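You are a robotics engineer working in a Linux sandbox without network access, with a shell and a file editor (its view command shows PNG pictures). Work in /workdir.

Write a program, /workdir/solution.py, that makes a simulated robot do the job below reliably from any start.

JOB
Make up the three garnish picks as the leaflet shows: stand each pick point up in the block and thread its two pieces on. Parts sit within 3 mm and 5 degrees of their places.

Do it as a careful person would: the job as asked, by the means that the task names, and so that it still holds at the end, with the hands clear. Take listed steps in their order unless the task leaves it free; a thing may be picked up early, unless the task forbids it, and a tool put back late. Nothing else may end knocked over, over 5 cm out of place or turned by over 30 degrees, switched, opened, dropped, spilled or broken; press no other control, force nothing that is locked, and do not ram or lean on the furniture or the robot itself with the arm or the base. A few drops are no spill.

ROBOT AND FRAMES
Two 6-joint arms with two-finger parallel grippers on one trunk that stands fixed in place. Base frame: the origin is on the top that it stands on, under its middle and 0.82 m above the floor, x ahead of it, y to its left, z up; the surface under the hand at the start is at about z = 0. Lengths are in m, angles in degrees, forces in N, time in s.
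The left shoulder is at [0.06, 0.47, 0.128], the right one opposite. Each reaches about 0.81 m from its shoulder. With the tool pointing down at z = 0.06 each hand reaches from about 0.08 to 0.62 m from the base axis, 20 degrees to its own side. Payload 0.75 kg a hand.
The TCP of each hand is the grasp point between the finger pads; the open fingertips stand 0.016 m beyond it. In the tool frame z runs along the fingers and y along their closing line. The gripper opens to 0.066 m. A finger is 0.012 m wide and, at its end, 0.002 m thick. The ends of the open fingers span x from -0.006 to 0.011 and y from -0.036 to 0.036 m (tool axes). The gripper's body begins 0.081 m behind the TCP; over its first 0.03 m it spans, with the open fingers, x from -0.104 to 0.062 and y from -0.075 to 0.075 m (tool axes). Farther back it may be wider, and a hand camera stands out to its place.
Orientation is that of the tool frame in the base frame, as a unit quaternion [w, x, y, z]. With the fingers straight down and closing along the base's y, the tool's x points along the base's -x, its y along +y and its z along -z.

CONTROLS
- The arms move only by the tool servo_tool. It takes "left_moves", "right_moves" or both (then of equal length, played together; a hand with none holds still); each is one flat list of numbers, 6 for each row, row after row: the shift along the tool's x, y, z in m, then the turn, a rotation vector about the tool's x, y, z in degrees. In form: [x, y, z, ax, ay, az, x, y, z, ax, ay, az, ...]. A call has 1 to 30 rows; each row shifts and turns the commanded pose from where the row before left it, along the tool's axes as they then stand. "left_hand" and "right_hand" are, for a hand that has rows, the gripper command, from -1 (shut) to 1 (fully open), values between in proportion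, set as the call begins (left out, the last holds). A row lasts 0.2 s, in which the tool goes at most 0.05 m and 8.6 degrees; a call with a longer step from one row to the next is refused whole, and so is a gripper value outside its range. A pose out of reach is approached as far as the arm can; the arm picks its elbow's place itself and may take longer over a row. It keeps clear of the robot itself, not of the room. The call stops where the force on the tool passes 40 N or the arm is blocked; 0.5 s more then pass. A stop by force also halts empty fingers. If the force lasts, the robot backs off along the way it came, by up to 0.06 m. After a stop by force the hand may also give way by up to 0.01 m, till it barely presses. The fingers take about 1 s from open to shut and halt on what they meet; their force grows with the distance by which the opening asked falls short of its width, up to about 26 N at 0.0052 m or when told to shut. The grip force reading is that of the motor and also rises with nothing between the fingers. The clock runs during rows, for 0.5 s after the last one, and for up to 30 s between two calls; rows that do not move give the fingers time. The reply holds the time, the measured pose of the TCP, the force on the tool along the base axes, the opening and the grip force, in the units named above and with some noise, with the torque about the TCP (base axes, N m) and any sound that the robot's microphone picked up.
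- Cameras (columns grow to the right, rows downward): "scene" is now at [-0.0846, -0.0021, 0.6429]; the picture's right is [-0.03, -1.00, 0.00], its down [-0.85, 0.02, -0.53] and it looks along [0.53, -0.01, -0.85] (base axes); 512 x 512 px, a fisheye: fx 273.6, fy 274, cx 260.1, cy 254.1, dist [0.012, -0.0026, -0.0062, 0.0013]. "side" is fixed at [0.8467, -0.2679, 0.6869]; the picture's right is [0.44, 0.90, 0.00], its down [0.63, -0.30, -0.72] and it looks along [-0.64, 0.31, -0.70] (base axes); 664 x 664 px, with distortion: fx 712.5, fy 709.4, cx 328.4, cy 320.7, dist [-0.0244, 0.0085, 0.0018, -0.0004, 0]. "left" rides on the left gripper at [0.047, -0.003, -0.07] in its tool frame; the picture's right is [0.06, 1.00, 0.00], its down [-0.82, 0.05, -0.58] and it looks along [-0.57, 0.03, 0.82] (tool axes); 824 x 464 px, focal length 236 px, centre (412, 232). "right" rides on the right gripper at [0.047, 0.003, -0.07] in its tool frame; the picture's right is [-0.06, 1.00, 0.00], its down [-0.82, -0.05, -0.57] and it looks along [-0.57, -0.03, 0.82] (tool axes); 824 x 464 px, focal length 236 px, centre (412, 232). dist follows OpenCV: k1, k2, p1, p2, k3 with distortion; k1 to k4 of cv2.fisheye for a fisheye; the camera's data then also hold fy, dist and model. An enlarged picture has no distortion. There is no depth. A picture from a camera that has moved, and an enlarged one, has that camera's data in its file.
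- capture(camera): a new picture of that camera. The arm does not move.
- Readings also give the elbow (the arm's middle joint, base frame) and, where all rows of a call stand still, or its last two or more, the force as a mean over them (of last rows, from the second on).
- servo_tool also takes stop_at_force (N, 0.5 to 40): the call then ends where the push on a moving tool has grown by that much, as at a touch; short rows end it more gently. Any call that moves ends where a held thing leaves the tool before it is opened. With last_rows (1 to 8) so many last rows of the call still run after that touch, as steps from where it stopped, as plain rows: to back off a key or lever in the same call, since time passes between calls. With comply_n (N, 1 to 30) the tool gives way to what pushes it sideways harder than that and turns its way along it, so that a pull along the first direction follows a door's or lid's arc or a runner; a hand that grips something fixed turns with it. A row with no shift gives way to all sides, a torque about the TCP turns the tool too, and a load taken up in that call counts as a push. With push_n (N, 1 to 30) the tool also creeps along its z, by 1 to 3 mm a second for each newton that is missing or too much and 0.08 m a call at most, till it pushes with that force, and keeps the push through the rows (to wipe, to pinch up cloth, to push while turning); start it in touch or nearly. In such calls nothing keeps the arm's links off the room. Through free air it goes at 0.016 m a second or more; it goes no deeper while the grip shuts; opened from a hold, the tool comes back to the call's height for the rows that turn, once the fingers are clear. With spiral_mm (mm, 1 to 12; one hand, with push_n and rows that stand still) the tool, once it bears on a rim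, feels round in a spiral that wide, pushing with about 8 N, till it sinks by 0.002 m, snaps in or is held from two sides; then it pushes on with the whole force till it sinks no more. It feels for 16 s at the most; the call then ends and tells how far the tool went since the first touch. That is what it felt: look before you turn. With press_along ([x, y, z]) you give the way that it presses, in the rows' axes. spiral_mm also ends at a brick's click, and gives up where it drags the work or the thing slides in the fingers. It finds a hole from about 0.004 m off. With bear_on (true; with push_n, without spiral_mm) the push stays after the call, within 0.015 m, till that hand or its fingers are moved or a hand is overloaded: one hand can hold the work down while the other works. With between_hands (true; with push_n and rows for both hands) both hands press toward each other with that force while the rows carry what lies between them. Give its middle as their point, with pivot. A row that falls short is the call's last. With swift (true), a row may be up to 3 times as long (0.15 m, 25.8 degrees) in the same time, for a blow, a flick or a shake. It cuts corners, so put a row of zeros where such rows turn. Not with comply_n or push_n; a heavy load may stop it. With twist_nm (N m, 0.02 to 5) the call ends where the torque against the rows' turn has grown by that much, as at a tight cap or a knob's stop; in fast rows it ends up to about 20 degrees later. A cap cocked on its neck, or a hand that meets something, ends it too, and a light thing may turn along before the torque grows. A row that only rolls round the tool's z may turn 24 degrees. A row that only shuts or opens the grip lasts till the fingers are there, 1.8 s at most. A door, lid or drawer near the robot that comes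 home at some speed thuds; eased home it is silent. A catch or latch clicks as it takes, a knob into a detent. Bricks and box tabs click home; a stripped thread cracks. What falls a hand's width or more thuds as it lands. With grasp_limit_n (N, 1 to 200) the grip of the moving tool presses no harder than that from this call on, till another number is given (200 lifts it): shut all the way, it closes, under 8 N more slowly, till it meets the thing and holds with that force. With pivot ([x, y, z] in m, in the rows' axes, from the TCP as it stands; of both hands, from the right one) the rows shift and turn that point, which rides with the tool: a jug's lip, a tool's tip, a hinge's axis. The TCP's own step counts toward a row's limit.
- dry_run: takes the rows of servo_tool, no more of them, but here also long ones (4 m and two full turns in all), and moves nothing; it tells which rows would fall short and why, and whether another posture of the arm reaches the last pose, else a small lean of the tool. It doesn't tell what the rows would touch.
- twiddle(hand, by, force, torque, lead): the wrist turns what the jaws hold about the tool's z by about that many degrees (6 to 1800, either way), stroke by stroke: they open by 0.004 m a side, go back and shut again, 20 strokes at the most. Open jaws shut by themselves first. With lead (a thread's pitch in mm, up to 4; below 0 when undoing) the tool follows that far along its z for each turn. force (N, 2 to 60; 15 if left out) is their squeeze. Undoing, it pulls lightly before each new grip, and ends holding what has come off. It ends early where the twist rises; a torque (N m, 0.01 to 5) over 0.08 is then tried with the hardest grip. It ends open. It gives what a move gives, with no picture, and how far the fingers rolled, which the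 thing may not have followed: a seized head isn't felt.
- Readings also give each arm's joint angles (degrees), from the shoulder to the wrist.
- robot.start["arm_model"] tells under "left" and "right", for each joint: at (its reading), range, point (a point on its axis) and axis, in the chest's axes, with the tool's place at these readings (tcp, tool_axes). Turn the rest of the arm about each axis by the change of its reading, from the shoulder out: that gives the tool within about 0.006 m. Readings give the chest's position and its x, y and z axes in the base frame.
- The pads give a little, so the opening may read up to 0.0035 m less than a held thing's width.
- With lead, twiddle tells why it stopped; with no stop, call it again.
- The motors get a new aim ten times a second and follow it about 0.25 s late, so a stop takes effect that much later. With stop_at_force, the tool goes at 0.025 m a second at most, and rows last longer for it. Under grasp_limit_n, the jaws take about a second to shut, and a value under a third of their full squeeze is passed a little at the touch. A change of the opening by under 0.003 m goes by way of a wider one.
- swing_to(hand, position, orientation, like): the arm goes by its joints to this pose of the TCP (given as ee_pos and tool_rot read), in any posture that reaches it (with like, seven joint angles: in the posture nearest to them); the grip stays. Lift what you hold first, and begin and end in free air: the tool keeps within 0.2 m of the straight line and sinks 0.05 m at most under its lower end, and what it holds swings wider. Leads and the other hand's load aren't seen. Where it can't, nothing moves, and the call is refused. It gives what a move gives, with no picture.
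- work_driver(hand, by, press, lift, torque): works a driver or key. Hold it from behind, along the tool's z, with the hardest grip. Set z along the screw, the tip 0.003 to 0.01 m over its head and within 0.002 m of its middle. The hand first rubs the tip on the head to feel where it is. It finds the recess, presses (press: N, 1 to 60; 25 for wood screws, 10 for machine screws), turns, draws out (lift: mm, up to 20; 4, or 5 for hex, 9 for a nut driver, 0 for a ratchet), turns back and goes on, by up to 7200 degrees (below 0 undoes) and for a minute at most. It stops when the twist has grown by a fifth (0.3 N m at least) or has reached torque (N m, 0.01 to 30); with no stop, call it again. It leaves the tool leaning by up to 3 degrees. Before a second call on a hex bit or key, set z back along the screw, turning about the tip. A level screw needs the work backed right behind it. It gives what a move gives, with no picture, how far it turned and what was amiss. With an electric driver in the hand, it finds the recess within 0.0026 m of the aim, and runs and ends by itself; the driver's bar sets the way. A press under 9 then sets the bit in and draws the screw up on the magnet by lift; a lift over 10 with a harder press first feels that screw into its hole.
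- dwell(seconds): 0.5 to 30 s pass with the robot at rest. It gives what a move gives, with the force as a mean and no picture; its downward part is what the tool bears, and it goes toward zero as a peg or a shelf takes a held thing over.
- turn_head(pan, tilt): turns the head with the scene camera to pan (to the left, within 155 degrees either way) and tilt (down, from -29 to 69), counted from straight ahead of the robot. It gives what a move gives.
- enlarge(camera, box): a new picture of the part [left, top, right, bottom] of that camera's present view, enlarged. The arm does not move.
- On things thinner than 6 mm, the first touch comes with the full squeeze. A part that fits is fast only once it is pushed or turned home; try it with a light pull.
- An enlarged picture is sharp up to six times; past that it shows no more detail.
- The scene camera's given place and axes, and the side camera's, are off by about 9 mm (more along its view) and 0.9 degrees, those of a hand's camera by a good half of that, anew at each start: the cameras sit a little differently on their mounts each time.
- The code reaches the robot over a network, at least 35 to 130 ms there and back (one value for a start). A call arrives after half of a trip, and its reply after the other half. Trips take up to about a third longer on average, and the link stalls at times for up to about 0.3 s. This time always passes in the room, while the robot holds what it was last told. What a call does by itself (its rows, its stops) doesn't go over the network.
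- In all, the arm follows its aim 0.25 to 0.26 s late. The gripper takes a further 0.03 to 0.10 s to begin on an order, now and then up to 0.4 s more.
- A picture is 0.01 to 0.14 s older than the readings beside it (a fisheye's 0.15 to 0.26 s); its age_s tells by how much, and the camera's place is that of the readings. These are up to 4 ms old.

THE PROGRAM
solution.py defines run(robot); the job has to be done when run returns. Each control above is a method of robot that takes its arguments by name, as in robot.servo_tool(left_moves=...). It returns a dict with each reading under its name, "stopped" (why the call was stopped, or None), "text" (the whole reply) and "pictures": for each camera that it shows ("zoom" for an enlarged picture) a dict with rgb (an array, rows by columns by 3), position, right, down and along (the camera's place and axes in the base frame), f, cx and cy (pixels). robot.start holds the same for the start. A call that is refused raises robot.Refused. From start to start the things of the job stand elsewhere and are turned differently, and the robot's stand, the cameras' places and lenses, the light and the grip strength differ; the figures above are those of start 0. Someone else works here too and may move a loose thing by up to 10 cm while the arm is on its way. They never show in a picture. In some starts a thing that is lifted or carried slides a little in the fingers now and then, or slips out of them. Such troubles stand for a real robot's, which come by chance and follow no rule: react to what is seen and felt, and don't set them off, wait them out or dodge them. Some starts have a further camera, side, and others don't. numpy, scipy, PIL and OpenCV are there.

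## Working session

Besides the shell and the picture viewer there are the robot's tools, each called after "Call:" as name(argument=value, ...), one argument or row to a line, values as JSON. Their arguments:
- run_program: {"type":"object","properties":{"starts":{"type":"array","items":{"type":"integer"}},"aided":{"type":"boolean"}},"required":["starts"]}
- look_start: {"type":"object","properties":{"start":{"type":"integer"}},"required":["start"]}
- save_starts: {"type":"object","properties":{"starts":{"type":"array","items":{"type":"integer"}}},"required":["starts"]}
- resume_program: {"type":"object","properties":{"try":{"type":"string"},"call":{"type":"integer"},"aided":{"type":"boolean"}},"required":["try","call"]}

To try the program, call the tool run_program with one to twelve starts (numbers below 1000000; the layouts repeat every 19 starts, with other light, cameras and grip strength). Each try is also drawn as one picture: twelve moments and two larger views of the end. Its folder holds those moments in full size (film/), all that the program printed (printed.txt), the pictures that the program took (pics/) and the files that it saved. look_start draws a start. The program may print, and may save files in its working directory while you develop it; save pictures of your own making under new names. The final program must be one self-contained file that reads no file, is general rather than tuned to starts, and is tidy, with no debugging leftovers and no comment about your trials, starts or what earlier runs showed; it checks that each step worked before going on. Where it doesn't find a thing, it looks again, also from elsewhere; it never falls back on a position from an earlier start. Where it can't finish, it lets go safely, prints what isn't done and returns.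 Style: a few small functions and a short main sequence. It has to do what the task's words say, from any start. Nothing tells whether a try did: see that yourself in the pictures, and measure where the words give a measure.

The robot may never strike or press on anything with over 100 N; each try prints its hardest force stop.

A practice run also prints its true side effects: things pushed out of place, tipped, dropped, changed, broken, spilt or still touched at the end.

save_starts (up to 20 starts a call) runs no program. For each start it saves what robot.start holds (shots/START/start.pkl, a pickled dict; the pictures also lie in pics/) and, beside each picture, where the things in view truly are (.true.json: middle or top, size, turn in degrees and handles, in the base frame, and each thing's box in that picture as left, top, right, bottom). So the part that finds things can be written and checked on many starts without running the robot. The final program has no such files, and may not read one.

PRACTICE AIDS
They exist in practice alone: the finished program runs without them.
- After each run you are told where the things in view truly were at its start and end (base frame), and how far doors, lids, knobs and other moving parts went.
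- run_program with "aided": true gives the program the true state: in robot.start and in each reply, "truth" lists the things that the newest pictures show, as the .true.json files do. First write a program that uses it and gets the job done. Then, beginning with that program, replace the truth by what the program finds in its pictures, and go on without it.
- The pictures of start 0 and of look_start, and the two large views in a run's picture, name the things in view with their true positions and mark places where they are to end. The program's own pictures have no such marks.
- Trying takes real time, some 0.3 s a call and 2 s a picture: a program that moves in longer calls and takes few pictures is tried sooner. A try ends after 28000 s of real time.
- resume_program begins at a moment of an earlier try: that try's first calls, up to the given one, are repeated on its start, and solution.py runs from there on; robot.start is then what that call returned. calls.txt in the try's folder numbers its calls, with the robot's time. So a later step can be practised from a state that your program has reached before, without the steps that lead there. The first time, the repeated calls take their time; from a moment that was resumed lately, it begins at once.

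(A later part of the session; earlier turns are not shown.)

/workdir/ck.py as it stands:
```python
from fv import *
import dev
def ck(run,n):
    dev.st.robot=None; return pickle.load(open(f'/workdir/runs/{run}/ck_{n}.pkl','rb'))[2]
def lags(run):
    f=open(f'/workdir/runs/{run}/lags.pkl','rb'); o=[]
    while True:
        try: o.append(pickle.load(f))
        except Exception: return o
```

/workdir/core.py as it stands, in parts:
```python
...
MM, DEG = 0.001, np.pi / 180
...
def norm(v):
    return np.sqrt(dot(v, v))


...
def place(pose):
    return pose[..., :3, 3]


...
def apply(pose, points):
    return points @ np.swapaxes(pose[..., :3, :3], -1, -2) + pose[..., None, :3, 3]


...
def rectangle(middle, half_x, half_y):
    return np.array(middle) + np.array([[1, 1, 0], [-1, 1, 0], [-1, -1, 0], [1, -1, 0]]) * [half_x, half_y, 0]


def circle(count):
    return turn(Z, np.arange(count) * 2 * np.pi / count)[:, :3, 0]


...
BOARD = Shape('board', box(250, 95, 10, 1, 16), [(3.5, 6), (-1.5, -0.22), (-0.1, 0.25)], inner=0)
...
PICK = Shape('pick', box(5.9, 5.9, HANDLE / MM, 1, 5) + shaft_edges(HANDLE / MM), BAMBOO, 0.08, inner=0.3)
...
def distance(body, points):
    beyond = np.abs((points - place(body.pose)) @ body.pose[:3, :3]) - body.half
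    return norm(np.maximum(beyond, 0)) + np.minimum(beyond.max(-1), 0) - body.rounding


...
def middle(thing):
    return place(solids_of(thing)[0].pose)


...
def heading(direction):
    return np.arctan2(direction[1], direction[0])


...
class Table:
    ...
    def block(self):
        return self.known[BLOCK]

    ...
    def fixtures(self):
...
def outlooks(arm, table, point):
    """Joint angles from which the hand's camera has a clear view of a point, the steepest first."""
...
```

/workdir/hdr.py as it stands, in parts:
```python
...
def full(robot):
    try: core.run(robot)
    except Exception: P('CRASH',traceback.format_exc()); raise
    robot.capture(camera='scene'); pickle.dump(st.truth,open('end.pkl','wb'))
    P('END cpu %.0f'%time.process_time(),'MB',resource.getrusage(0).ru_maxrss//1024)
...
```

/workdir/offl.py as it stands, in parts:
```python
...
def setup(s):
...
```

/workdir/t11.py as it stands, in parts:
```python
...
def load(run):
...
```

Call:
run_program(
  starts=[200,201,202,203,204,205,206,207,208,209,210,211],
)

```text
start 200: the program ran to its end; ended at 853 s after 401 calls; force stops 0; side effects: none; picture: runs/032_start200/film.png
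truly, at the start (base frame, m): pick block middle [0.314, 0.031, 0.028], turned -87.0 degrees; bamboo pick middle [0.284, 0.176, 0.016], turned -87.0 degrees; green olive middle [0.305, -0.116, 0.023], turned -147.0 degrees; black olive middle [0.252, -0.166, 0.022], turned 131.0 degrees; bamboo pick middle [0.282, 0.218, 0.016], turned -87.0 degrees; pitted cherry middle [0.144, -0.183, 0.01], turned 172.0 degrees; pitted cherry middle [0.184, 0.031, 0.01], turned 26.0 degrees; bamboo pick middle [0.28, 0.26, 0.016], turned -87.0 degrees; pearl onion middle [0.173, -0.268, 0.01], turned -110.0 degrees; green olive middle [0.24, -0.041, 0.023], turned 30.0 degrees; teal garnish board middle [0.294, 0.03, 0.005], turned -87.0 degrees; garnish leaflet middle [0.614, 0.095, 0.133], turned -105.0 degrees; top tool unit drawer middle [0.18, -0.022, -0.128], slid to 0.0 (shut 0.0, open 0.475); tumbler middle [0.245, -0.49, 0.046], turned -90.0 degrees
truly, at the end (base frame, m): pick block middle [0.314, 0.031, 0.028], turned -87.0 degrees; bamboo pick middle [0.322, 0.032, 0.083], turned -87.0 degrees; green olive middle [0.326, -0.039, 0.09], turned -51.0 degrees; black olive middle [0.318, 0.102, 0.095], turned -173.0 degrees; bamboo pick middle [0.325, -0.038, 0.083], turned -85.0 degrees; pitted cherry middle [0.322, 0.033, 0.087], turned 72.0 degrees; pitted cherry middle [0.323, 0.033, 0.067], turned -101.0 degrees; bamboo pick middle [0.318, 0.102, 0.083], turned -177.0 degrees; pearl onion middle [0.326, -0.037, 0.067], turned -6.0 degrees; green olive middle [0.318, 0.102, 0.07], turned -61.0 degrees; tumbler middle [0.245, -0.49, 0.046], turned -90.0 degrees; shot glass middle [0.235, 0.63, 0.03], turned -90.0 degrees; coaster middle [0.26, -0.61, 0.003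], turned -90.0 degrees; shot glass middle [0.235, 0.71, 0.03], turned -90.0 degrees; coaster middle [0.25, -0.74, 0.003], turned -70.0 degrees; soda button middle [0.065, -0.74, 0.041], slid to -0.0 (shut 0.0, open 0.004)
truly, parts that move: top tool unit drawer slides from 0 (shut) to 475 (open) mm: 0 at the start, 0 to 0 on the way, 0 at the end; soda button slides from 0 (shut) to 4 (open) mm: -0 at the start, -0 to -0 on the way, -0 at the end; second tool unit drawer slides from 0 (shut) to 475 (open) mm: 0 at the start, 0 to 0 on the way, 0 at the end
Martini: done
Manhattan: done
Gibson: done

start 201: the program ran to its end; ended at 830 s after 398 calls; force stops 0; side effects: none; picture: runs/032_start201/film.png
truly, at the start (base frame, m): pick block middle [0.301, 0.049, 0.028], turned -86.0 degrees; bamboo pick middle [0.268, 0.193, 0.016], turned -86.0 degrees; green olive middle [0.175, -0.071, 0.009], turned 92.0 degrees; black olive middle [0.316, -0.153, 0.022], turned 3.0 degrees; bamboo pick middle [0.265, 0.235, 0.016], turned -86.0 degrees; pitted cherry middle [0.213, 0.099, 0.02], turned -77.0 degrees; pitted cherry middle [0.384, -0.167, 0.02], turned -23.0 degrees; bamboo pick middle [0.262, 0.277, 0.016], turned -86.0 degrees; pearl onion middle [0.215, 0.031, 0.02], turned -147.0 degrees; green olive middle [0.165, -0.246, 0.013], turned -45.0 degrees; teal garnish board middle [0.281, 0.048, 0.005], turned -86.0 degrees; garnish leaflet middle [0.654, -0.054, 0.133], turned -91.0 degrees; top tool unit drawer middle [0.18, -0.022, -0.128], slid to 0.0 (shut 0.0, open 0.475); tumbler middle [0.245, -0.49, 0.046], turned -90.0 degrees
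truly, at the end (base frame, m): pick block middle [0.301, 0.049, 0.028], turned -86.0 degrees; bamboo pick middle [0.304, 0.12, 0.083], turned -176.0 degrees; green olive middle [0.312, -0.02, 0.09], turned 42.0 degrees; black olive middle [0.303, 0.119, 0.095], turned -81.0 degrees; bamboo pick middle [0.309, 0.05, 0.083], turned -86.0 degrees; pitted cherry middle [0.308, 0.05, 0.067], turned 0.0 degrees; pitted cherry middle [0.309, 0.048, 0.087], turned 31.0 degrees; bamboo pick middle [0.314, -0.02, 0.083], turned -86.0 degrees; pearl onion middle [0.314, -0.02, 0.067], turned -128.0 degrees; green olive middle [0.304, 0.119, 0.07], turned -178.0 degrees; tumbler middle [0.245, -0.49, 0.046], turned -90.0 degrees; shot glass middle [0.235, 0.63, 0.03], turned -90.0 degrees; coaster middle [0.26, -0.61, 0.003], turned -90.0 degrees; shot glass middle [0.235, 0.71, 0.03], turned -90.0 degrees; coaster middle [0.25, -0.74, 0.003], turned -70.0 degrees; soda button middle [0.065, -0.74, 0.041], slid to -0.0 (shut 0.0, open 0.004)
truly, parts that move: top tool unit drawer slides from 0 (shut) to 475 (open) mm: 0 at the start, 0 to 0 on the way, 0 at the end; soda button slides from 0 (shut) to 4 (open) mm: -0 at the start, -0 to -0 on the way, -0 at the end; second tool unit drawer slides from 0 (shut) to 475 (open) mm: 0 at the start, 0 to 0 on the way, 0 at the end
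Martini: done
Manhattan: done
Gibson: done

start 202: the program ran to its end; ended at 1053 s after 488 calls; force stops 0; side effects: none; picture: runs/032_start202/film.png
truly, at the start (base frame, m): pick block middle [0.272, -0.282, 0.018], turned -6.0 degrees; bamboo pick middle [0.316, 0.161, 0.016], turned -92.0 degrees; green olive middle [0.246, -0.112, 0.023], turned 163.0 degrees; black olive middle [0.136, -0.108, 0.012], turned -161.0 degrees; bamboo pick middle [0.318, 0.203, 0.016], turned -92.0 degrees; pitted cherry middle [0.147, 0.154, 0.01], turned -90.0 degrees; pitted cherry middle [0.267, 0.108, 0.02], turned 46.0 degrees; bamboo pick middle [0.32, 0.245, 0.016], turned -92.0 degrees; pearl onion middle [0.262, -0.063, 0.02], turned 98.0 degrees; green olive middle [0.151, -0.032, 0.013], turned -95.0 degrees; teal garnish board middle [0.313, 0.013, 0.005], turned -92.0 degrees; garnish leaflet middle [0.602, -0.075, 0.133], turned -100.0 degrees; tumbler middle [0.245, -0.49, 0.046], turned -90.0 degrees; top tool unit drawer middle [0.18, -0.022, -0.128], slid to 0.0 (shut 0.0, open 0.475)
truly, at the end (base frame, m): pick block middle [0.272, -0.283, 0.018], turned -6.0 degrees; bamboo pick middle [0.203, -0.268, 0.073], turned 174.0 degrees; green olive middle [0.341, -0.283, 0.08], turned -63.0 degrees; black olive middle [0.202, -0.267, 0.085], turned 81.0 degrees; bamboo pick middle [0.273, -0.275, 0.073], turned -96.0 degrees; pitted cherry middle [0.272, -0.275, 0.077], turned 104.0 degrees; pitted cherry middle [0.273, -0.276, 0.057], turned -102.0 degrees; bamboo pick middle [0.342, -0.283, 0.073], turned -7.0 degrees; pearl onion middle [0.342, -0.283, 0.057], turned -69.0 degrees; green olive middle [0.202,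 -0.268, 0.06], turned 131.0 degrees; tumbler middle [0.245, -0.49, 0.046], turned -90.0 degrees; shot glass middle [0.235, 0.63, 0.03], turned -90.0 degrees; coaster middle [0.26, -0.61, 0.003], turned -90.0 degrees; shot glass middle [0.235, 0.71, 0.03], turned -90.0 degrees; coaster middle [0.25, -0.74, 0.003], turned -70.0 degrees; soda button middle [0.065, -0.74, 0.041], slid to -0.0 (shut 0.0, open 0.004)
truly, parts that move: top tool unit drawer slides from 0 (shut) to 475 (open) mm: 0 at the start, 0 to 0 on the way, 0 at the end; soda button slides from 0 (shut) to 4 (open) mm: -0 at the start, -0 to -0 on the way, -0 at the end
Martini: done
Manhattan: done
Gibson: done

start 203: the program ran to its end; ended at 887 s after 429 calls; force stops 0; side effects: none; picture: runs/032_start203/film.png
truly, at the start (base frame, m): pick block middle [0.314, 0.027, 0.028], turned -87.0 degrees; bamboo pick middle [0.283, 0.171, 0.016], turned -87.0 degrees; green olive middle [0.347, -0.186, 0.023], turned -65.0 degrees; black olive middle [0.197, -0.271, 0.012], turned 71.0 degrees; bamboo pick middle [0.28, 0.213, 0.016], turned -87.0 degrees; pitted cherry middle [0.221, -0.122, 0.02], turned 176.0 degrees; pitted cherry middle [0.167, 0.006, 0.011], turned 113.0 degrees; bamboo pick middle [0.278, 0.255, 0.016], turned -87.0 degrees; pearl onion middle [0.143, 0.112, 0.01], turned 119.0 degrees; green olive middle [0.301, -0.29, 0.013], turned 14.0 degrees; teal garnish board middle [0.294, 0.026, 0.005], turned -87.0 degrees; garnish leaflet middle [0.599, -0.07, 0.133], turned -98.0 degrees; top tool unit drawer middle [0.18, -0.022, -0.128], slid to 0.0 (shut 0.0, open 0.475)
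truly, at the end (base frame, m): pick block middle [0.314, 0.027, 0.028], turned -87.0 degrees; bamboo pick middle [0.319, 0.097, 0.083], turned -87.0 degrees; green olive middle [0.318, 0.097, 0.07], turned -48.0 degrees; black olive middle [0.319, 0.097, 0.095], turned 169.0 degrees; bamboo pick middle [0.323, 0.027, 0.083], turned -86.0 degrees; pitted cherry middle [0.324, 0.028, 0.087], turned -169.0 degrees; pitted cherry middle [0.322, 0.026, 0.067], turned 123.0 degrees; bamboo pick middle [0.326, -0.043, 0.083], turned -87.0 degrees; pearl onion middle [0.327, -0.042, 0.067], turned -172.0 degrees; green olive middle [0.325, -0.043, 0.09], turned 25.0 degrees; tumbler middle [0.245, -0.49, 0.046], turned -90.0 degrees; shot glass middle [0.235, 0.63, 0.03], turned -90.0 degrees; coaster middle [0.26, -0.61, 0.003], turned -90.0 degrees; shot glass middle [0.235, 0.71, 0.03], turned -90.0 degrees; coaster middle [0.25, -0.74, 0.003], turned -70.0 degrees; soda button middle [0.065, -0.74, 0.041], slid to -0.0 (shut 0.0, open 0.004)
truly, parts that move: top tool unit drawer slides from 0 (shut) to 475 (open) mm: 0 at the start, 0 to 0 on the way, 0 at the end; soda button slides from 0 (shut) to 4 (open) mm: -0 at the start, -0 to -0 on the way, -0 at the end; second tool unit drawer slides from 0 (shut) to 475 (open) mm: 0 at the start, 0 to 0 on the way, 0 at the end; third tool unit drawer slides from 0 (shut) to 475 (open) mm: 0 at the start, 0 to 0 on the way, 0 at the end
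Martini: done
Manhattan: done
Gibson: done

start 204: the program ran to its end; ended at 828 s after 393 calls; force stops 0; side effects: none; picture: runs/032_start204/film.png
truly, at the start (base frame, m): pick block middle [0.296, -0.094, 0.028], turned 165.0 degrees; bamboo pick middle [0.287, 0.016, 0.016], turned -90.0 degrees; green olive middle [0.323, -0.333, 0.023], turned 91.0 degrees; black olive middle [0.318, -0.433, 0.012], turned -114.0 degrees; bamboo pick middle [0.287, 0.058, 0.016], turned -90.0 degrees; pitted cherry middle [0.185, -0.396, 0.01], turned 94.0 degrees; pitted cherry middle [0.272, -0.213, 0.02], turned -75.0 degrees; bamboo pick middle [0.287, 0.1, 0.016], turned -90.0 degrees; pearl onion middle [0.163, -0.218, 0.01], turned 92.0 degrees; green olive middle [0.145, -0.267, 0.013], turned 173.0 degrees; shot glass middle [0.235, 0.48, 0.03], turned -90.0 degrees; shot glass middle [0.235, 0.56, 0.03], turned -90.0 degrees; teal garnish board middle [0.29, -0.13, 0.005], turned -90.0 degrees
truly, at the end (base frame, m): pick block middle [0.296, -0.094, 0.028], turned 165.0 degrees; bamboo pick middle [0.226, -0.084, 0.083], turned 166.0 degrees; green olive middle [0.361, -0.121, 0.07], turned 178.0 degrees; black olive middle [0.361, -0.121, 0.095], turned 1.0 degrees; bamboo pick middle [0.294, -0.102, 0.083], turned 164.0 degrees; pitted cherry middle [0.294, -0.102, 0.087], turned 53.0 degrees; pitted cherry middle [0.293, -0.103, 0.067], turned -108.0 degrees; bamboo pick middle [0.362, -0.119, 0.083], turned 165.0 degrees; pearl onion middle [0.227, -0.084, 0.067], turned 52.0 degrees; green olive middle [0.225, -0.085, 0.09], turned -125.0 degrees; shot glass middle [0.235, 0.48, 0.03], turned -90.0 degrees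; shot glass middle [0.235, 0.56, 0.03], turned -90.0 degrees; tumbler middle [0.245, -0.64, 0.046], turned -90.0 degrees; coaster middle [0.26, -0.76, 0.003], turned -90.0 degrees
truly, parts that move: top tool unit drawer slides from 0 (shut) to 475 (open) mm: 0 at the start, 0 to 0 on the way, 0 at the end; second tool unit drawer slides from 0 (shut) to 475 (open) mm: 0 at the start, 0 to 0 on the way, 0 at the end; third tool unit drawer slides from 0 (shut) to 475 (open) mm: 0 at the start, 0 to 0 on the way, 0 at the end
Martini: done
Manhattan: done
Gibson: done

start 205: the program ran to its end; ended at 830 s after 399 calls; force stops 0; side effects: none; picture: runs/032_start205/film.png
truly, at the start (base frame, m): pick block middle [0.31, 0.016, 0.028], turned -91.0 degrees; bamboo pick middle [0.291, 0.162, 0.016], turned -91.0 degrees; green olive middle [0.17, -0.184, 0.009], turned 53.0 degrees; black olive middle [0.136, 0.003, 0.012], turned -105.0 degrees; bamboo pick middle [0.292, 0.204, 0.016], turned -91.0 degrees; pitted cherry middle [0.234, 0.038, 0.02], turned 56.0 degrees; pitted cherry middle [0.307, -0.201, 0.02], turned -166.0 degrees; bamboo pick middle [0.293, 0.246, 0.016], turned -91.0 degrees; pearl onion middle [0.206, -0.093, 0.02], turned -37.0 degrees; green olive middle [0.158, -0.091, 0.013], turned -17.0 degrees; teal garnish board middle [0.29, 0.016, 0.005], turned -91.0 degrees; garnish leaflet middle [0.546, 0.089, 0.133], turned -101.0 degrees; tumbler middle [0.245, -0.49, 0.046], turned -90.0 degrees; top tool unit drawer middle [0.18, -0.022, -0.128], slid to 0.0 (shut 0.0, open 0.475)
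truly, at the end (base frame, m): pick block middle [0.31, 0.016, 0.028], turned -91.0 degrees; bamboo pick middle [0.32, 0.085, 0.083], turned 179.0 degrees; green olive middle [0.315, -0.055, 0.09], turned -123.0 degrees; black olive middle [0.321, 0.085, 0.095], turned -177.0 degrees; bamboo pick middle [0.317, -0.055, 0.083], turned -91.0 degrees; pitted cherry middle [0.32, 0.015, 0.087], turned -34.0 degrees; pitted cherry middle [0.318, 0.016, 0.067], turned -176.0 degrees; bamboo pick middle [0.318, 0.015, 0.083], turned -91.0 degrees; pearl onion middle [0.318, -0.054, 0.067], turned 20.0 degrees; green olive middle [0.321, 0.086, 0.07], turned -73.0 degrees; tumbler middle [0.245, -0.49, 0.046], turned -90.0 degrees; shot glass middle [0.235, 0.63, 0.03], turned -90.0 degrees; coaster middle [0.26, -0.61, 0.003], turned -90.0 degrees; shot glass middle [0.235, 0.71, 0.03], turned -90.0 degrees; coaster middle [0.25, -0.74, 0.003], turned -70.0 degrees; soda button middle [0.065, -0.74, 0.041], slid to -0.0 (shut 0.0, open 0.004)
truly, parts that move: top tool unit drawer slides from 0 (shut) to 475 (open) mm: 0 at the start, 0 to 0 on the way, 0 at the end; soda button slides from 0 (shut) to 4 (open) mm: -0 at the start, -0 to -0 on the way, -0 at the end; second tool unit drawer slides from 0 (shut) to 475 (open) mm: 0 at the start, 0 to 0 on the way, 0 at the end
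Martini: done
Manhattan: done
Gibson: done

start 206: the program ran to its end; ended at 815 s after 390 calls; force stops 0; side effects: none; picture: runs/032_start206/film.png
truly, at the start (base frame, m): pick block middle [0.23, -0.147, 0.027], turned -24.0 degrees; bamboo pick middle [0.299, 0.016, 0.016], turned -91.0 degrees; green olive middle [0.383, -0.114, 0.023], turned -23.0 degrees; black olive middle [0.176, -0.274, 0.012], turned 126.0 degrees; bamboo pick middle [0.3, 0.058, 0.016], turned -91.0 degrees; pitted cherry middle [0.236, -0.413, 0.01], turned -105.0 degrees; pitted cherry middle [0.432, -0.242, 0.01], turned -176.0 degrees; bamboo pick middle [0.3, 0.1, 0.016], turned -91.0 degrees; pearl onion middle [0.298, -0.424, 0.01], turned -102.0 degrees; green olive middle [0.18, -0.338, 0.013], turned -83.0 degrees; shot glass middle [0.235, 0.48, 0.03], turned -90.0 degrees; shot glass middle [0.235, 0.56, 0.03], turned -90.0 degrees; tumbler middle [0.245, -0.64, 0.046], turned -90.0 degrees; teal garnish board middle [0.3, -0.13, 0.005], turned -91.0 degrees; coaster middle [0.26, -0.76, 0.003], turned -90.0 degrees
truly, at the end (base frame, m): pick block middle [0.229, -0.147, 0.027], turned -24.0 degrees; bamboo pick middle [0.168, -0.112, 0.08], turned 156.0 degrees; green olive middle [0.168, -0.111, 0.067], turned -80.0 degrees; black olive middle [0.168, -0.111, 0.092], turned 133.0 degrees; bamboo pick middle [0.295, -0.168, 0.083], turned 156.0 degrees; pitted cherry middle [0.232, -0.14, 0.086], turned 115.0 degrees; pitted cherry middle [0.232, -0.14, 0.066], turned 167.0 degrees; bamboo pick middle [0.232, -0.14, 0.082], turned 157.0 degrees; pearl onion middle [0.295, -0.169, 0.067], turned -116.0 degrees; green olive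 middle [0.295, -0.167, 0.09], turned 107.0 degrees; shot glass middle [0.235, 0.48, 0.03], turned -90.0 degrees; shot glass middle [0.235, 0.56, 0.03], turned -90.0 degrees; tumbler middle [0.245, -0.64, 0.046], turned -90.0 degrees; coaster middle [0.26, -0.76, 0.003], turned -90.0 degrees
truly, parts that move: top tool unit drawer slides from 0 (shut) to 475 (open) mm: 0 at the start, 0 to 0 on the way, 0 at the end; second tool unit drawer slides from 0 (shut) to 475 (open) mm: 0 at the start, 0 to 0 on the way, 0 at the end
Martini: done
Manhattan: done
Gibson: done

start 207: the program ran to its end; ended at 848 s after 405 calls; force stops 0; side effects: none; picture: runs/032_start207/film.png
truly, at the start (base frame, m): pick block middle [0.31, 0.038, 0.028], turned -90.0 degrees; bamboo pick middle [0.286, 0.184, 0.016], turned -90.0 degrees; green olive middle [0.238, -0.001, 0.023], turned 82.0 degrees; black olive middle [0.141, 0.043, 0.012], turned -151.0 degrees; bamboo pick middle [0.285, 0.226, 0.016], turned -90.0 degrees; pitted cherry middle [0.149, 0.0, 0.01], turned 154.0 degrees; pitted cherry middle [0.435, -0.188, 0.01], turned -65.0 degrees; bamboo pick middle [0.285, 0.268, 0.016], turned -90.0 degrees; pearl onion middle [0.275, -0.267, 0.01], turned 176.0 degrees; green olive middle [0.171, 0.177, 0.009], turned 114.0 degrees; teal garnish board middle [0.29, 0.038, 0.005], turned -90.0 degrees; garnish leaflet middle [0.614, -0.099, 0.133], turned -101.0 degrees; tumbler middle [0.245, -0.49, 0.046], turned -90.0 degrees; top tool unit drawer middle [0.18, -0.022, -0.128], slid to 0.0 (shut 0.0, open 0.475)
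truly, at the end (base frame, m): pick block middle [0.31, 0.038, 0.028], turned -90.0 degrees; bamboo pick middle [0.317, 0.108, 0.083], turned -90.0 degrees; green olive middle [0.317, 0.107, 0.07], turned 120.0 degrees; black olive middle [0.319, 0.108, 0.095], turned 129.0 degrees; bamboo pick middle [0.318, 0.038, 0.083], turned -90.0 degrees; pitted cherry middle [0.319, 0.037, 0.067], turned 98.0 degrees; pitted cherry middle [0.318, 0.038, 0.087], turned 112.0 degrees; bamboo pick middle [0.318, -0.032, 0.083], turned -90.0 degrees; pearl onion middle [0.319, -0.031, 0.067], turned -72.0 degrees; green olive middle [0.317, -0.031, 0.09], turned -172.0 degrees; tumbler middle [0.245, -0.49, 0.046], turned -90.0 degrees; shot glass middle [0.235, 0.63, 0.03], turned -90.0 degrees; coaster middle [0.26, -0.61, 0.003], turned -90.0 degrees; shot glass middle [0.235, 0.71, 0.03], turned -90.0 degrees; coaster middle [0.25, -0.74, 0.003], turned -70.0 degrees; soda button middle [0.065, -0.74, 0.041], slid to -0.0 (shut 0.0, open 0.004)
truly, parts that move: top tool unit drawer slides from 0 (shut) to 475 (open) mm: 0 at the start, 0 to 0 on the way, 0 at the end; soda button slides from 0 (shut) to 4 (open) mm: -0 at the start, -0 to -0 on the way, -0 at the end
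Martini: done
Manhattan: done
Gibson: done

start 208: the program ran to its end; ended at 930 s after 451 calls; force stops 0; side effects: none; picture: runs/032_start208/film.png
truly, at the start (base frame, m): pick block middle [0.253, 0.049, 0.027], turned 162.0 degrees; bamboo pick middle [0.287, 0.166, 0.016], turned -90.0 degrees; green olive middle [0.208, -0.255, 0.009], turned 176.0 degrees; black olive middle [0.238, -0.285, 0.012], turned -43.0 degrees; bamboo pick middle [0.287, 0.208, 0.016], turned -90.0 degrees; pitted cherry middle [0.29, -0.157, 0.02], turned -165.0 degrees; pitted cherry middle [0.369, -0.212, 0.02], turned -49.0 degrees; bamboo pick middle [0.287, 0.25, 0.016], turned -90.0 degrees; pearl onion middle [0.178, -0.123, 0.01], turned 141.0 degrees; green olive middle [0.294, -0.097, 0.023], turned 158.0 degrees; teal garnish board middle [0.29, 0.02, 0.005], turned -90.0 degrees; garnish leaflet middle [0.564, 0.148, 0.133], turned -75.0 degrees; tumbler middle [0.245, -0.49, 0.046], turned -90.0 degrees; top tool unit drawer middle [0.18, -0.022, -0.128], slid to 0.0 (shut 0.0, open 0.475)
truly, at the end (base frame, m): pick block middle [0.253, 0.049, 0.027], turned 162.0 degrees; bamboo pick middle [0.316, 0.019, 0.083], turned 161.0 degrees; green olive middle [0.183, 0.063, 0.088], turned -84.0 degrees; black olive middle [0.316, 0.019, 0.095], turned -18.0 degrees; bamboo pick middle [0.183, 0.063, 0.081], turned 162.0 degrees; pitted cherry middle [0.249, 0.042, 0.086], turned 157.0 degrees; pitted cherry middle [0.249, 0.042, 0.066], turned -88.0 degrees; bamboo pick middle [0.249, 0.041, 0.082], turned 162.0 degrees; pearl onion middle [0.185, 0.064, 0.065], turned 148.0 degrees; green olive middle [0.315, 0.02, 0.07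], turned 138.0 degrees; tumbler middle [0.245, -0.49, 0.046], turned -90.0 degrees; shot glass middle [0.235, 0.63, 0.03], turned -90.0 degrees; coaster middle [0.26, -0.61, 0.003], turned -90.0 degrees; shot glass middle [0.235, 0.71, 0.03], turned -90.0 degrees; coaster middle [0.25, -0.74, 0.003], turned -70.0 degrees; soda button middle [0.065, -0.74, 0.041], slid to -0.0 (shut 0.0, open 0.004)
truly, parts that move: top tool unit drawer slides from 0 (shut) to 475 (open) mm: 0 at the start, 0 to 0 on the way, 0 at the end; soda button slides from 0 (shut) to 4 (open) mm: -0 at the start, -0 to -0 on the way, -0 at the end; second tool unit drawer slides from 0 (shut) to 475 (open) mm: 0 at the start, 0 to 0 on the way, 0 at the end
Martini: done
Manhattan: done
Gibson: done

start 209: the program ran to its end; ended at 835 s after 400 calls; force stops 0; side effects: none; picture: runs/032_start209/film.png
truly, at the start (base frame, m): pick block middle [0.31, 0.02, 0.028], turned -90.0 degrees; bamboo pick middle [0.287, 0.166, 0.016], turned -90.0 degrees; green olive middle [0.181, 0.0, 0.013], turned -146.0 degrees; black olive middle [0.167, -0.18, 0.012], turned 93.0 degrees; bamboo pick middle [0.287, 0.208, 0.016], turned -90.0 degrees; pitted cherry middle [0.316, -0.279, 0.01], turned 8.0 degrees; pitted cherry middle [0.153, 0.059, 0.01], turned 21.0 degrees; bamboo pick middle [0.287, 0.25, 0.016], turned -90.0 degrees; pearl onion middle [0.218, -0.187, 0.02], turned 152.0 degrees; green olive middle [0.165, 0.155, 0.009], turned -41.0 degrees; teal garnish board middle [0.29, 0.02, 0.005], turned -90.0 degrees; garnish leaflet middle [0.65, -0.08, 0.133], turned -97.0 degrees; top tool unit drawer middle [0.18, -0.022, -0.128], slid to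 0.0 (shut 0.0, open 0.475)
truly, at the end (base frame, m): pick block middle [0.31, 0.02, 0.028], turned -90.0 degrees; bamboo pick middle [0.318, 0.09, 0.083], turned -90.0 degrees; green olive middle [0.318, 0.089, 0.07], turned 30.0 degrees; black olive middle [0.319, 0.091, 0.095], turned 81.0 degrees; bamboo pick middle [0.318, -0.05, 0.083], turned -90.0 degrees; pitted cherry middle [0.319, 0.02, 0.067], turned 28.0 degrees; pitted cherry middle [0.32, 0.02, 0.087], turned 6.0 degrees; bamboo pick middle [0.318, 0.02, 0.083], turned -90.0 degrees; pearl onion middle [0.319, -0.05, 0.067], turned 38.0 degrees; green olive middle [0.319, -0.049, 0.09], turned -19.0 degrees; tumbler middle [0.245, -0.49, 0.046], turned -90.0 degrees; shot glass middle [0.235, 0.63, 0.03], turned -90.0 degrees; coaster middle [0.26, -0.61, 0.003], turned -90.0 degrees; shot glass middle [0.235, 0.71, 0.03], turned -90.0 degrees; coaster middle [0.25, -0.74, 0.003], turned -70.0 degrees; soda button middle [0.065, -0.74, 0.041], slid to -0.0 (shut 0.0, open 0.004)
truly, parts that move: top tool unit drawer slides from 0 (shut) to 475 (open) mm: 0 at the start, 0 to 0 on the way, 0 at the end; soda button slides from 0 (shut) to 4 (open) mm: -0 at the start, -0 to -0 on the way, -0 at the end; second tool unit drawer slides from 0 (shut) to 475 (open) mm: 0 at the start, 0 to 0 on the way, 0 at the end
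Martini: done
Manhattan: done
Gibson: done

start 210: the program ran to its end; ended at 850 s after 399 calls; force stops 0; side effects: none; picture: runs/032_start210/film.png
truly, at the start (base frame, m): pick block middle [0.155, 0.141, 0.023], turned 94.0 degrees; bamboo pick middle [0.294, 0.179, 0.016], turned -91.0 degrees; green olive middle [0.326, -0.081, 0.023], turned -59.0 degrees; black olive middle [0.311, 0.012, 0.022], turned 75.0 degrees; bamboo pick middle [0.294, 0.221, 0.016], turned -91.0 degrees; pitted cherry middle [0.299, 0.13, 0.02], turned -50.0 degrees; pitted cherry middle [0.317, -0.228, 0.011], turned -22.0 degrees; bamboo pick middle [0.295, 0.263, 0.016], turned -91.0 degrees; pearl onion middle [0.245, 0.059, 0.02], turned 157.0 degrees; green olive middle [0.203, -0.053, 0.023], turned 127.0 degrees; teal garnish board middle [0.294, 0.033, 0.005], turned -91.0 degrees; garnish leaflet middle [0.616, 0.035, 0.133], turned -71.0 degrees; top tool unit drawer middle [0.18, -0.022, -0.128], slid to 0.0 (shut 0.0, open 0.475)
truly, at the end (base frame, m): pick block middle [0.155, 0.141, 0.023], turned 94.0 degrees; bamboo pick middle [0.144, 0.07, 0.076], turned 94.0 degrees; green olive middle [0.145, 0.071, 0.063], turned 161.0 degrees; black olive middle [0.143, 0.071, 0.088], turned 66.0 degrees; bamboo pick middle [0.134, 0.21, 0.076], turned 94.0 degrees; pitted cherry middle [0.142, 0.14, 0.06], turned 15.0 degrees; pitted cherry middle [0.139, 0.139, 0.08], turned 147.0 degrees; bamboo pick middle [0.139, 0.14, 0.076], turned 94.0 degrees; pearl onion middle [0.136, 0.21, 0.06], turned -134.0 degrees; green olive middle [0.133, 0.211, 0.083], turned 162.0 degrees; tumbler middle [0.245, -0.49, 0.046], turned -90.0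 degrees; shot glass middle [0.235, 0.63, 0.03], turned -90.0 degrees; coaster middle [0.26, -0.61, 0.003], turned -90.0 degrees; shot glass middle [0.235, 0.71, 0.03], turned -90.0 degrees; coaster middle [0.25, -0.74, 0.003], turned -70.0 degrees; soda button middle [0.065, -0.74, 0.041], slid to -0.0 (shut 0.0, open 0.004)
truly, parts that move: top tool unit drawer slides from 0 (shut) to 475 (open) mm: 0 at the start, 0 to 0 on the way, 0 at the end; soda button slides from 0 (shut) to 4 (open) mm: -0 at the start, -0 to -0 on the way, -0 at the end; second tool unit drawer slides from 0 (shut) to 475 (open) mm: 0 at the start, 0 to 0 on the way, 0 at the end
Martini: done
Manhattan: done
Gibson: done

start 211: the program ran to its end; ended at 797 s after 389 calls; force stops 0; side effects: none; picture: runs/032_start211/film.png
truly, at the start (base frame, m): pick block middle [0.317, 0.029, 0.028], turned -89.0 degrees; bamboo pick middle [0.292, 0.174, 0.016], turned -89.0 degrees; green olive middle [0.22, -0.032, 0.023], turned 20.0 degrees; black olive middle [0.22, -0.169, 0.022], turned -69.0 degrees; bamboo pick middle [0.291, 0.216, 0.016], turned -89.0 degrees; pitted cherry middle [0.148, -0.139, 0.01], turned -15.0 degrees; pitted cherry middle [0.226, 0.114, 0.02], turned 60.0 degrees; bamboo pick middle [0.29, 0.258, 0.016], turned -89.0 degrees; pearl onion middle [0.31, -0.258, 0.01], turned -145.0 degrees; green olive middle [0.148, 0.009, 0.013], turned 91.0 degrees; teal garnish board middle [0.297, 0.028, 0.005], turned -89.0 degrees; garnish leaflet middle [0.613, 0.048, 0.133], turned -108.0 degrees; top tool unit drawer middle [0.18, -0.022, -0.128], slid to 0.0 (shut 0.0, open 0.475); tumbler middle [0.245, -0.49, 0.046],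 turned -90.0 degrees
truly, at the end (base frame, m): pick block middle [0.317, 0.029, 0.028], turned -89.0 degrees; bamboo pick middle [0.325, 0.029, 0.083], turned -89.0 degrees; green olive middle [0.323, 0.098, 0.07], turned 81.0 degrees; black olive middle [0.324, 0.098, 0.095], turned -106.0 degrees; bamboo pick middle [0.324, 0.099, 0.083], turned -179.0 degrees; pitted cherry middle [0.325, 0.029, 0.087], turned 62.0 degrees; pitted cherry middle [0.326, 0.029, 0.067], turned 113.0 degrees; bamboo pick middle [0.327, -0.041, 0.083], turned -88.0 degrees; pearl onion middle [0.328, -0.042, 0.067], turned 169.0 degrees; green olive middle [0.326, -0.041, 0.09], turned -31.0 degrees; tumbler middle [0.245, -0.49, 0.046], turned -90.0 degrees; shot glass middle [0.235, 0.63, 0.03], turned -90.0 degrees; coaster middle [0.26, -0.61, 0.003], turned -90.0 degrees; shot glass middle [0.235, 0.71, 0.03], turned -90.0 degrees; coaster middle [0.25, -0.74, 0.003], turned -70.0 degrees; soda button middle [0.065, -0.74, 0.041], slid to -0.0 (shut 0.0, open 0.004)
truly, parts that move: top tool unit drawer slides from 0 (shut) to 475 (open) mm: 0 at the start, 0 to 0 on the way, 0 at the end; soda button slides from 0 (shut) to 4 (open) mm: -0 at the start, -0 to -0 on the way, -0 at the end; second tool unit drawer slides from 0 (shut) to 475 (open) mm: 0 at the start, 0 to 0 on the way, 0 at the end; third tool unit drawer slides from 0 (shut) to 475 (open) mm: 0 at the start, 0 to 0 on the way, 0 at the end
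Martini: done
Manhattan: done
Gibson: done
```

```bash
cd /workdir && ls runs/032_start210 runs/032_start210/film && cat endq.py && python endq.py 028 | cut -c1-200 && grep -c . runs/032_start208/calls.txt && grep -h -i "left the tool\|thud\|blocked" runs/032_*/calls.txt | cut -c1-200 | head
```

```text
runs/032_start210:
calls.txt
film
film.png
pics
printed.txt
solution.py

runs/032_start210/film:
00_0s.png
01_37s.png
02_62s.png
03_103s.png
04_144s.png
05_210s.png
06_261s.png
07_365s.png
08_456s.png
09_645s.png
10_759s.png
11_850s.png
"""endq.py RUNPREFIX: end truth in the block frame (aided runs)"""
from ck import *
for r in sorted(glob.glob('runs/%s*/end.pkl'%sys.argv[1])):
    run=r.split('/')[1]; T=pickle.load(open(r,'rb'))
    n=max(int(f.split('_')[-1][:-4]) for f in glob.glob(f'runs/{run}/ck_*')); arms,t=ck(run,n)
    b=[x for x in T if x['name']=='pick block']
    if not b: continue
    b=b[0]; B=shift(b['centre'])@swing(Z,axis(t.block))@turn(Z,b['yaw']*DEG)@shift(.0186*Z); o=[]
    for x in T:
        p=apply(inv(B),np.array([x['centre']]))[0]; k=norm((SOCKETS-p)[:,:2]).argmin(); e=(p-SOCKETS[k])*1e3
        if norm(e[:2])<7 and e[2]>0: o.append((k,e[2],'%s%.1f/%d'%(x['name'].split()[-1][0],norm(e[:2]),x.get('tilt',0))))
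    print(run[9:],b.get('tilt',0),'%.1f'%(angle(axis(t.block),Z)/DEG),*[x[2] for x in sorted(o)])
101 1 1.1 o0.5/1 p0.7/1 o1.8/1 c0.4/1 p1.4/1 c0.4/179 o0.4/1 p1.3/1 o1.2/1
102 0 0.1 o0.9/0 p0.1/0 o1.5/0 c1.4/0 p0.1/0 c1.9/0 o0.9/0 p0.1/0 o1.9/0
104 0 0.1 o0.1/0 p0.1/0 o0.1/0 c1.4/0 p0.1/0 c1.0/0 o1.0/0 p0.1/0 o1.4/0
106 0 0.2 o0.9/0 p0.7/0 o0.9/0 c1.0/0 p0.5/0 c1.0/0 o1.1/0 p0.3/0 o1.3/180
108 0 0.2 o1.9/0 p0.6/0 o1.5/0 c1.0/180 p0.4/0 c0.7/0 o1.5/0 p1.3/0 o1.9/0
109 0 0.4 o1.4/0 p0.3/0 o0.3/0 c2.1/0 p0.3/0 c1.0/0 o1.2/180 p1.1/0 o2.0/0
111 1 1.3 o0.6/1 p0.2/1 o1.1/179 c0.6/179 p0.6/1 c1.2/1 o0.4/1 p0.2/1 o0.9/1
138 8 8.9 o2.4/12 p1.4/12 o1.4/12 c0.7/8 p0.2/8 c1.1/8 o1.0/8 p0.5/8 o1.2/8
153 8 8.7 o1.7/8 p0.2/8 o0.9/8 c1.3/8 p0.2/8 c1.4/8 o0.9/8 p0.3/8 o1.0/8
157 8 8.5 o1.1/8 p0.8/8 o1.6/8 c1.5/8 p0.2/8 c1.5/8 o2.1/9 p1.7/9 o2.6/9
172 8 8.7 o1.7/9 p1.0/9 o1.4/9 c1.3/8 p0.2/8 c1.2/8 o1.8/8 p0.3/8 o1.0/8
176 8 8.1 o2.8/12 p2.1/12 o2.4/12 c1.8/9 p0.5/9 c2.2/9 o2.9/8 p1.1/8 o2.0/8
451
```

View /workdir/runs/032_start210/film.png

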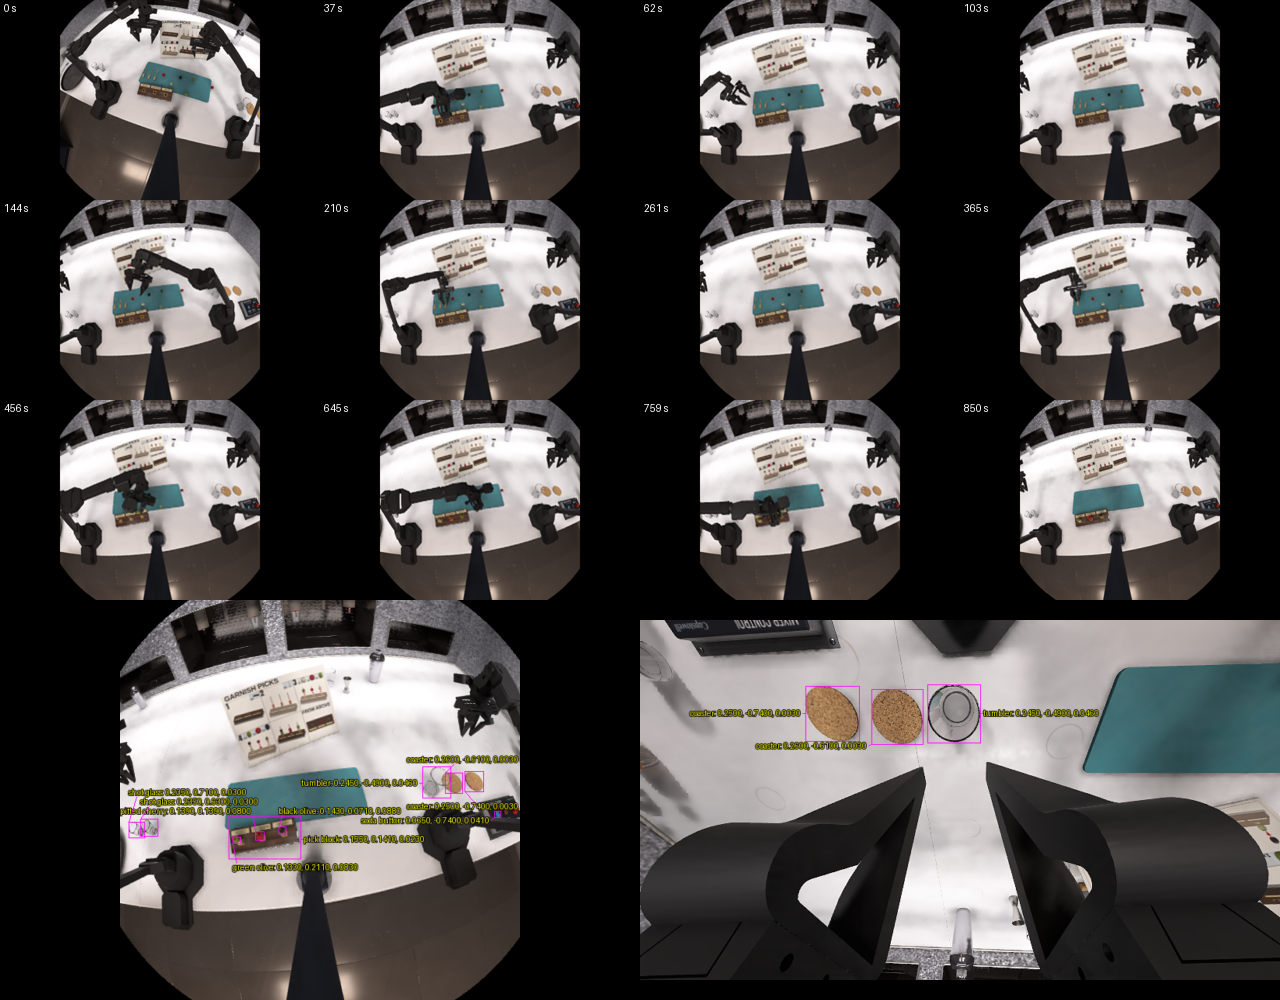

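```bash
cd /workdir && export OPENBLAS_NUM_THREADS=1 && cat > t29.py <<'EOF'
from offl import *
import matplotlib; 
EOF
python -c "import matplotlib" 2>&1 | tail -1; cat > t29.py <<'EOF'
from offl import *
im=np.full((700,1000,3),255,np.uint8)
def px(p): return (int(400-p[1]*1000),int(690-p[0]*1000))
for s in range(19):
    arms,t=setup(s); B=t.known[BOARD]; T={}
    for f in glob.glob(f'shots/{s}/pics/*.true.json'):
        j=json.load(open(f)); j=j if isinstance(j,list) else j.get('things',j)
        for x in j: T[x['name']]=x
    off=T['tumbler']['centre'][1]+.49 if 'tumbler' in T else (T['top tool unit drawer']['centre'][1]+.022 if 'top tool unit drawer' in T else round((B[1,3]-.02)/.05)*.05)
    o=np.array([0,off,0]); n=[len(outlooks(a,t,place(t.block))) for a in arms]
    gap=min(distance(t.fixtures()[2],middle(x)) for x in t.loose if x.shape is not PICK)
    pg=min(norm(middle(x)-middle(y)) for x in t.loose for y in t.loose if x is not y and x.shape is not PICK)
    print(s,'off %.2f'%off,'board',(place(B)-o)[:2],round(heading(B[:3,0])/DEG),'block',(place(t.block)-o),round(heading(t.block[:3,0])/DEG),'leaf',T.get('garnish leaflet',{}).get('centre'),'outl',n,'gap %.0f %.0f'%(gap*1e3,pg*1e3))
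    cv2.polylines(im,[np.array([px(p-o) for p in apply(t.block,rectangle([0,0,0],.108,.038))])],True,(0,80,160),1)
    cv2.polylines(im,[np.array([px(p-o) for p in apply(B,rectangle([0,0,0],.25,.095))])],True,(220,220,160),1)
    for x in t.loose: cv2.circle(im,px(middle(x)-o),4,(0,0,255) if x.shape is not PICK else (0,160,0),-1)
cv2.imwrite('v/m.png',im)
EOF
python t29.py
```

```text
ModuleNotFoundError: No module named 'matplotlib'
0 off 0.00 board [0.29 0.02] -90 block [0.31 0.02 0.05] -90 leaf [0.65, -0.08, 0.133] outl [172, 138] gap 91 52
1 off 0.00 board [0.29 0.03] -91 block [0.15 0.14 0.04] 94 leaf [0.616, 0.035, 0.133] outl [206, 48] gap 45 66
2 off 0.00 board [0.3  0.03] -89 block [0.32 0.03 0.05] -89 leaf [0.613, 0.048, 0.133] outl [189, 127] gap 52 65
3 off 0.00 board [0.29 0.02] -90 block [0.26 0.04 0.05] -7 leaf [0.572, -0.046, 0.133] outl [166, 114] gap 67 31
4 off -0.15 board [0.29 0.02] -90 block [ 0.17 -0.06  0.04] 178 leaf None outl [30, 214] gap 119 47
5 off 0.00 board [0.3  0.02] -89 block [0.16 0.04 0.04] 98 leaf [0.616, -0.111, 0.133] outl [133, 90] gap 85 45
6 off 0.00 board [0.28 0.03] -89 block [0.23 0.06 0.05] 8 leaf [0.615, -0.029, 0.133] outl [185, 89] gap 64 68
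7 off 0.00 board [0.29 0.02] -90 block [0.31 0.02 0.05] -90 leaf [0.638, 0.091, 0.133] outl [172, 138] gap 51 51
8 off -0.10 board [0.3  0.02] -90 block [0.28 0.02 0.05] 38 leaf None outl [95, 209] gap 46 24
9 off -0.20 board [0.29 0.02] -90 block [0.31 0.02 0.05] -90 leaf [0.644, -0.282, 0.133] outl [47, 272] gap 47 90
10 off 0.00 board [0.29 0.03] -87 block [0.31 0.03 0.05] -87 leaf [0.614, 0.095, 0.133] outl [191, 126] gap 38 73
11 off 0.00 board [0.28 0.05] -86 block [0.3  0.05 0.05] -86 leaf [0.654, -0.054, 0.133] outl [196, 112] gap 46 68
12 off 0.00 board [0.31 0.01] -92 block [ 0.27 -0.28  0.04] -6 leaf [0.602, -0.075, 0.133] outl [12, 245] gap 128 52
13 off 0.00 board [0.29 0.03] -87 block [0.31 0.03 0.05] -87 leaf [0.599, -0.07, 0.133] outl [184, 130] gap 72 106
14 off -0.15 board [0.29 0.02] -90 block [0.3  0.06 0.05] 165 leaf [0.621, -0.17, 0.133] outl [92, 214] gap 83 52
15 off 0.00 board [0.29 0.02] -91 block [0.31 0.02 0.05] -91 leaf [0.546, 0.089, 0.133] outl [155, 126] gap 38 49
16 off -0.15 board [0.3  0.02] -91 block [0.23 0.   0.05] -24 leaf None outl [60, 228] gap 57 63
17 off 0.00 board [0.29 0.04] -90 block [0.31 0.04 0.05] -90 leaf [0.614, -0.099, 0.133] outl [197, 123] gap 34 44
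18 off 0.00 board [0.29 0.02] -90 block [0.25 0.05 0.05] 162 leaf [0.564, 0.148, 0.133] outl [180, 106] gap 88 43
```

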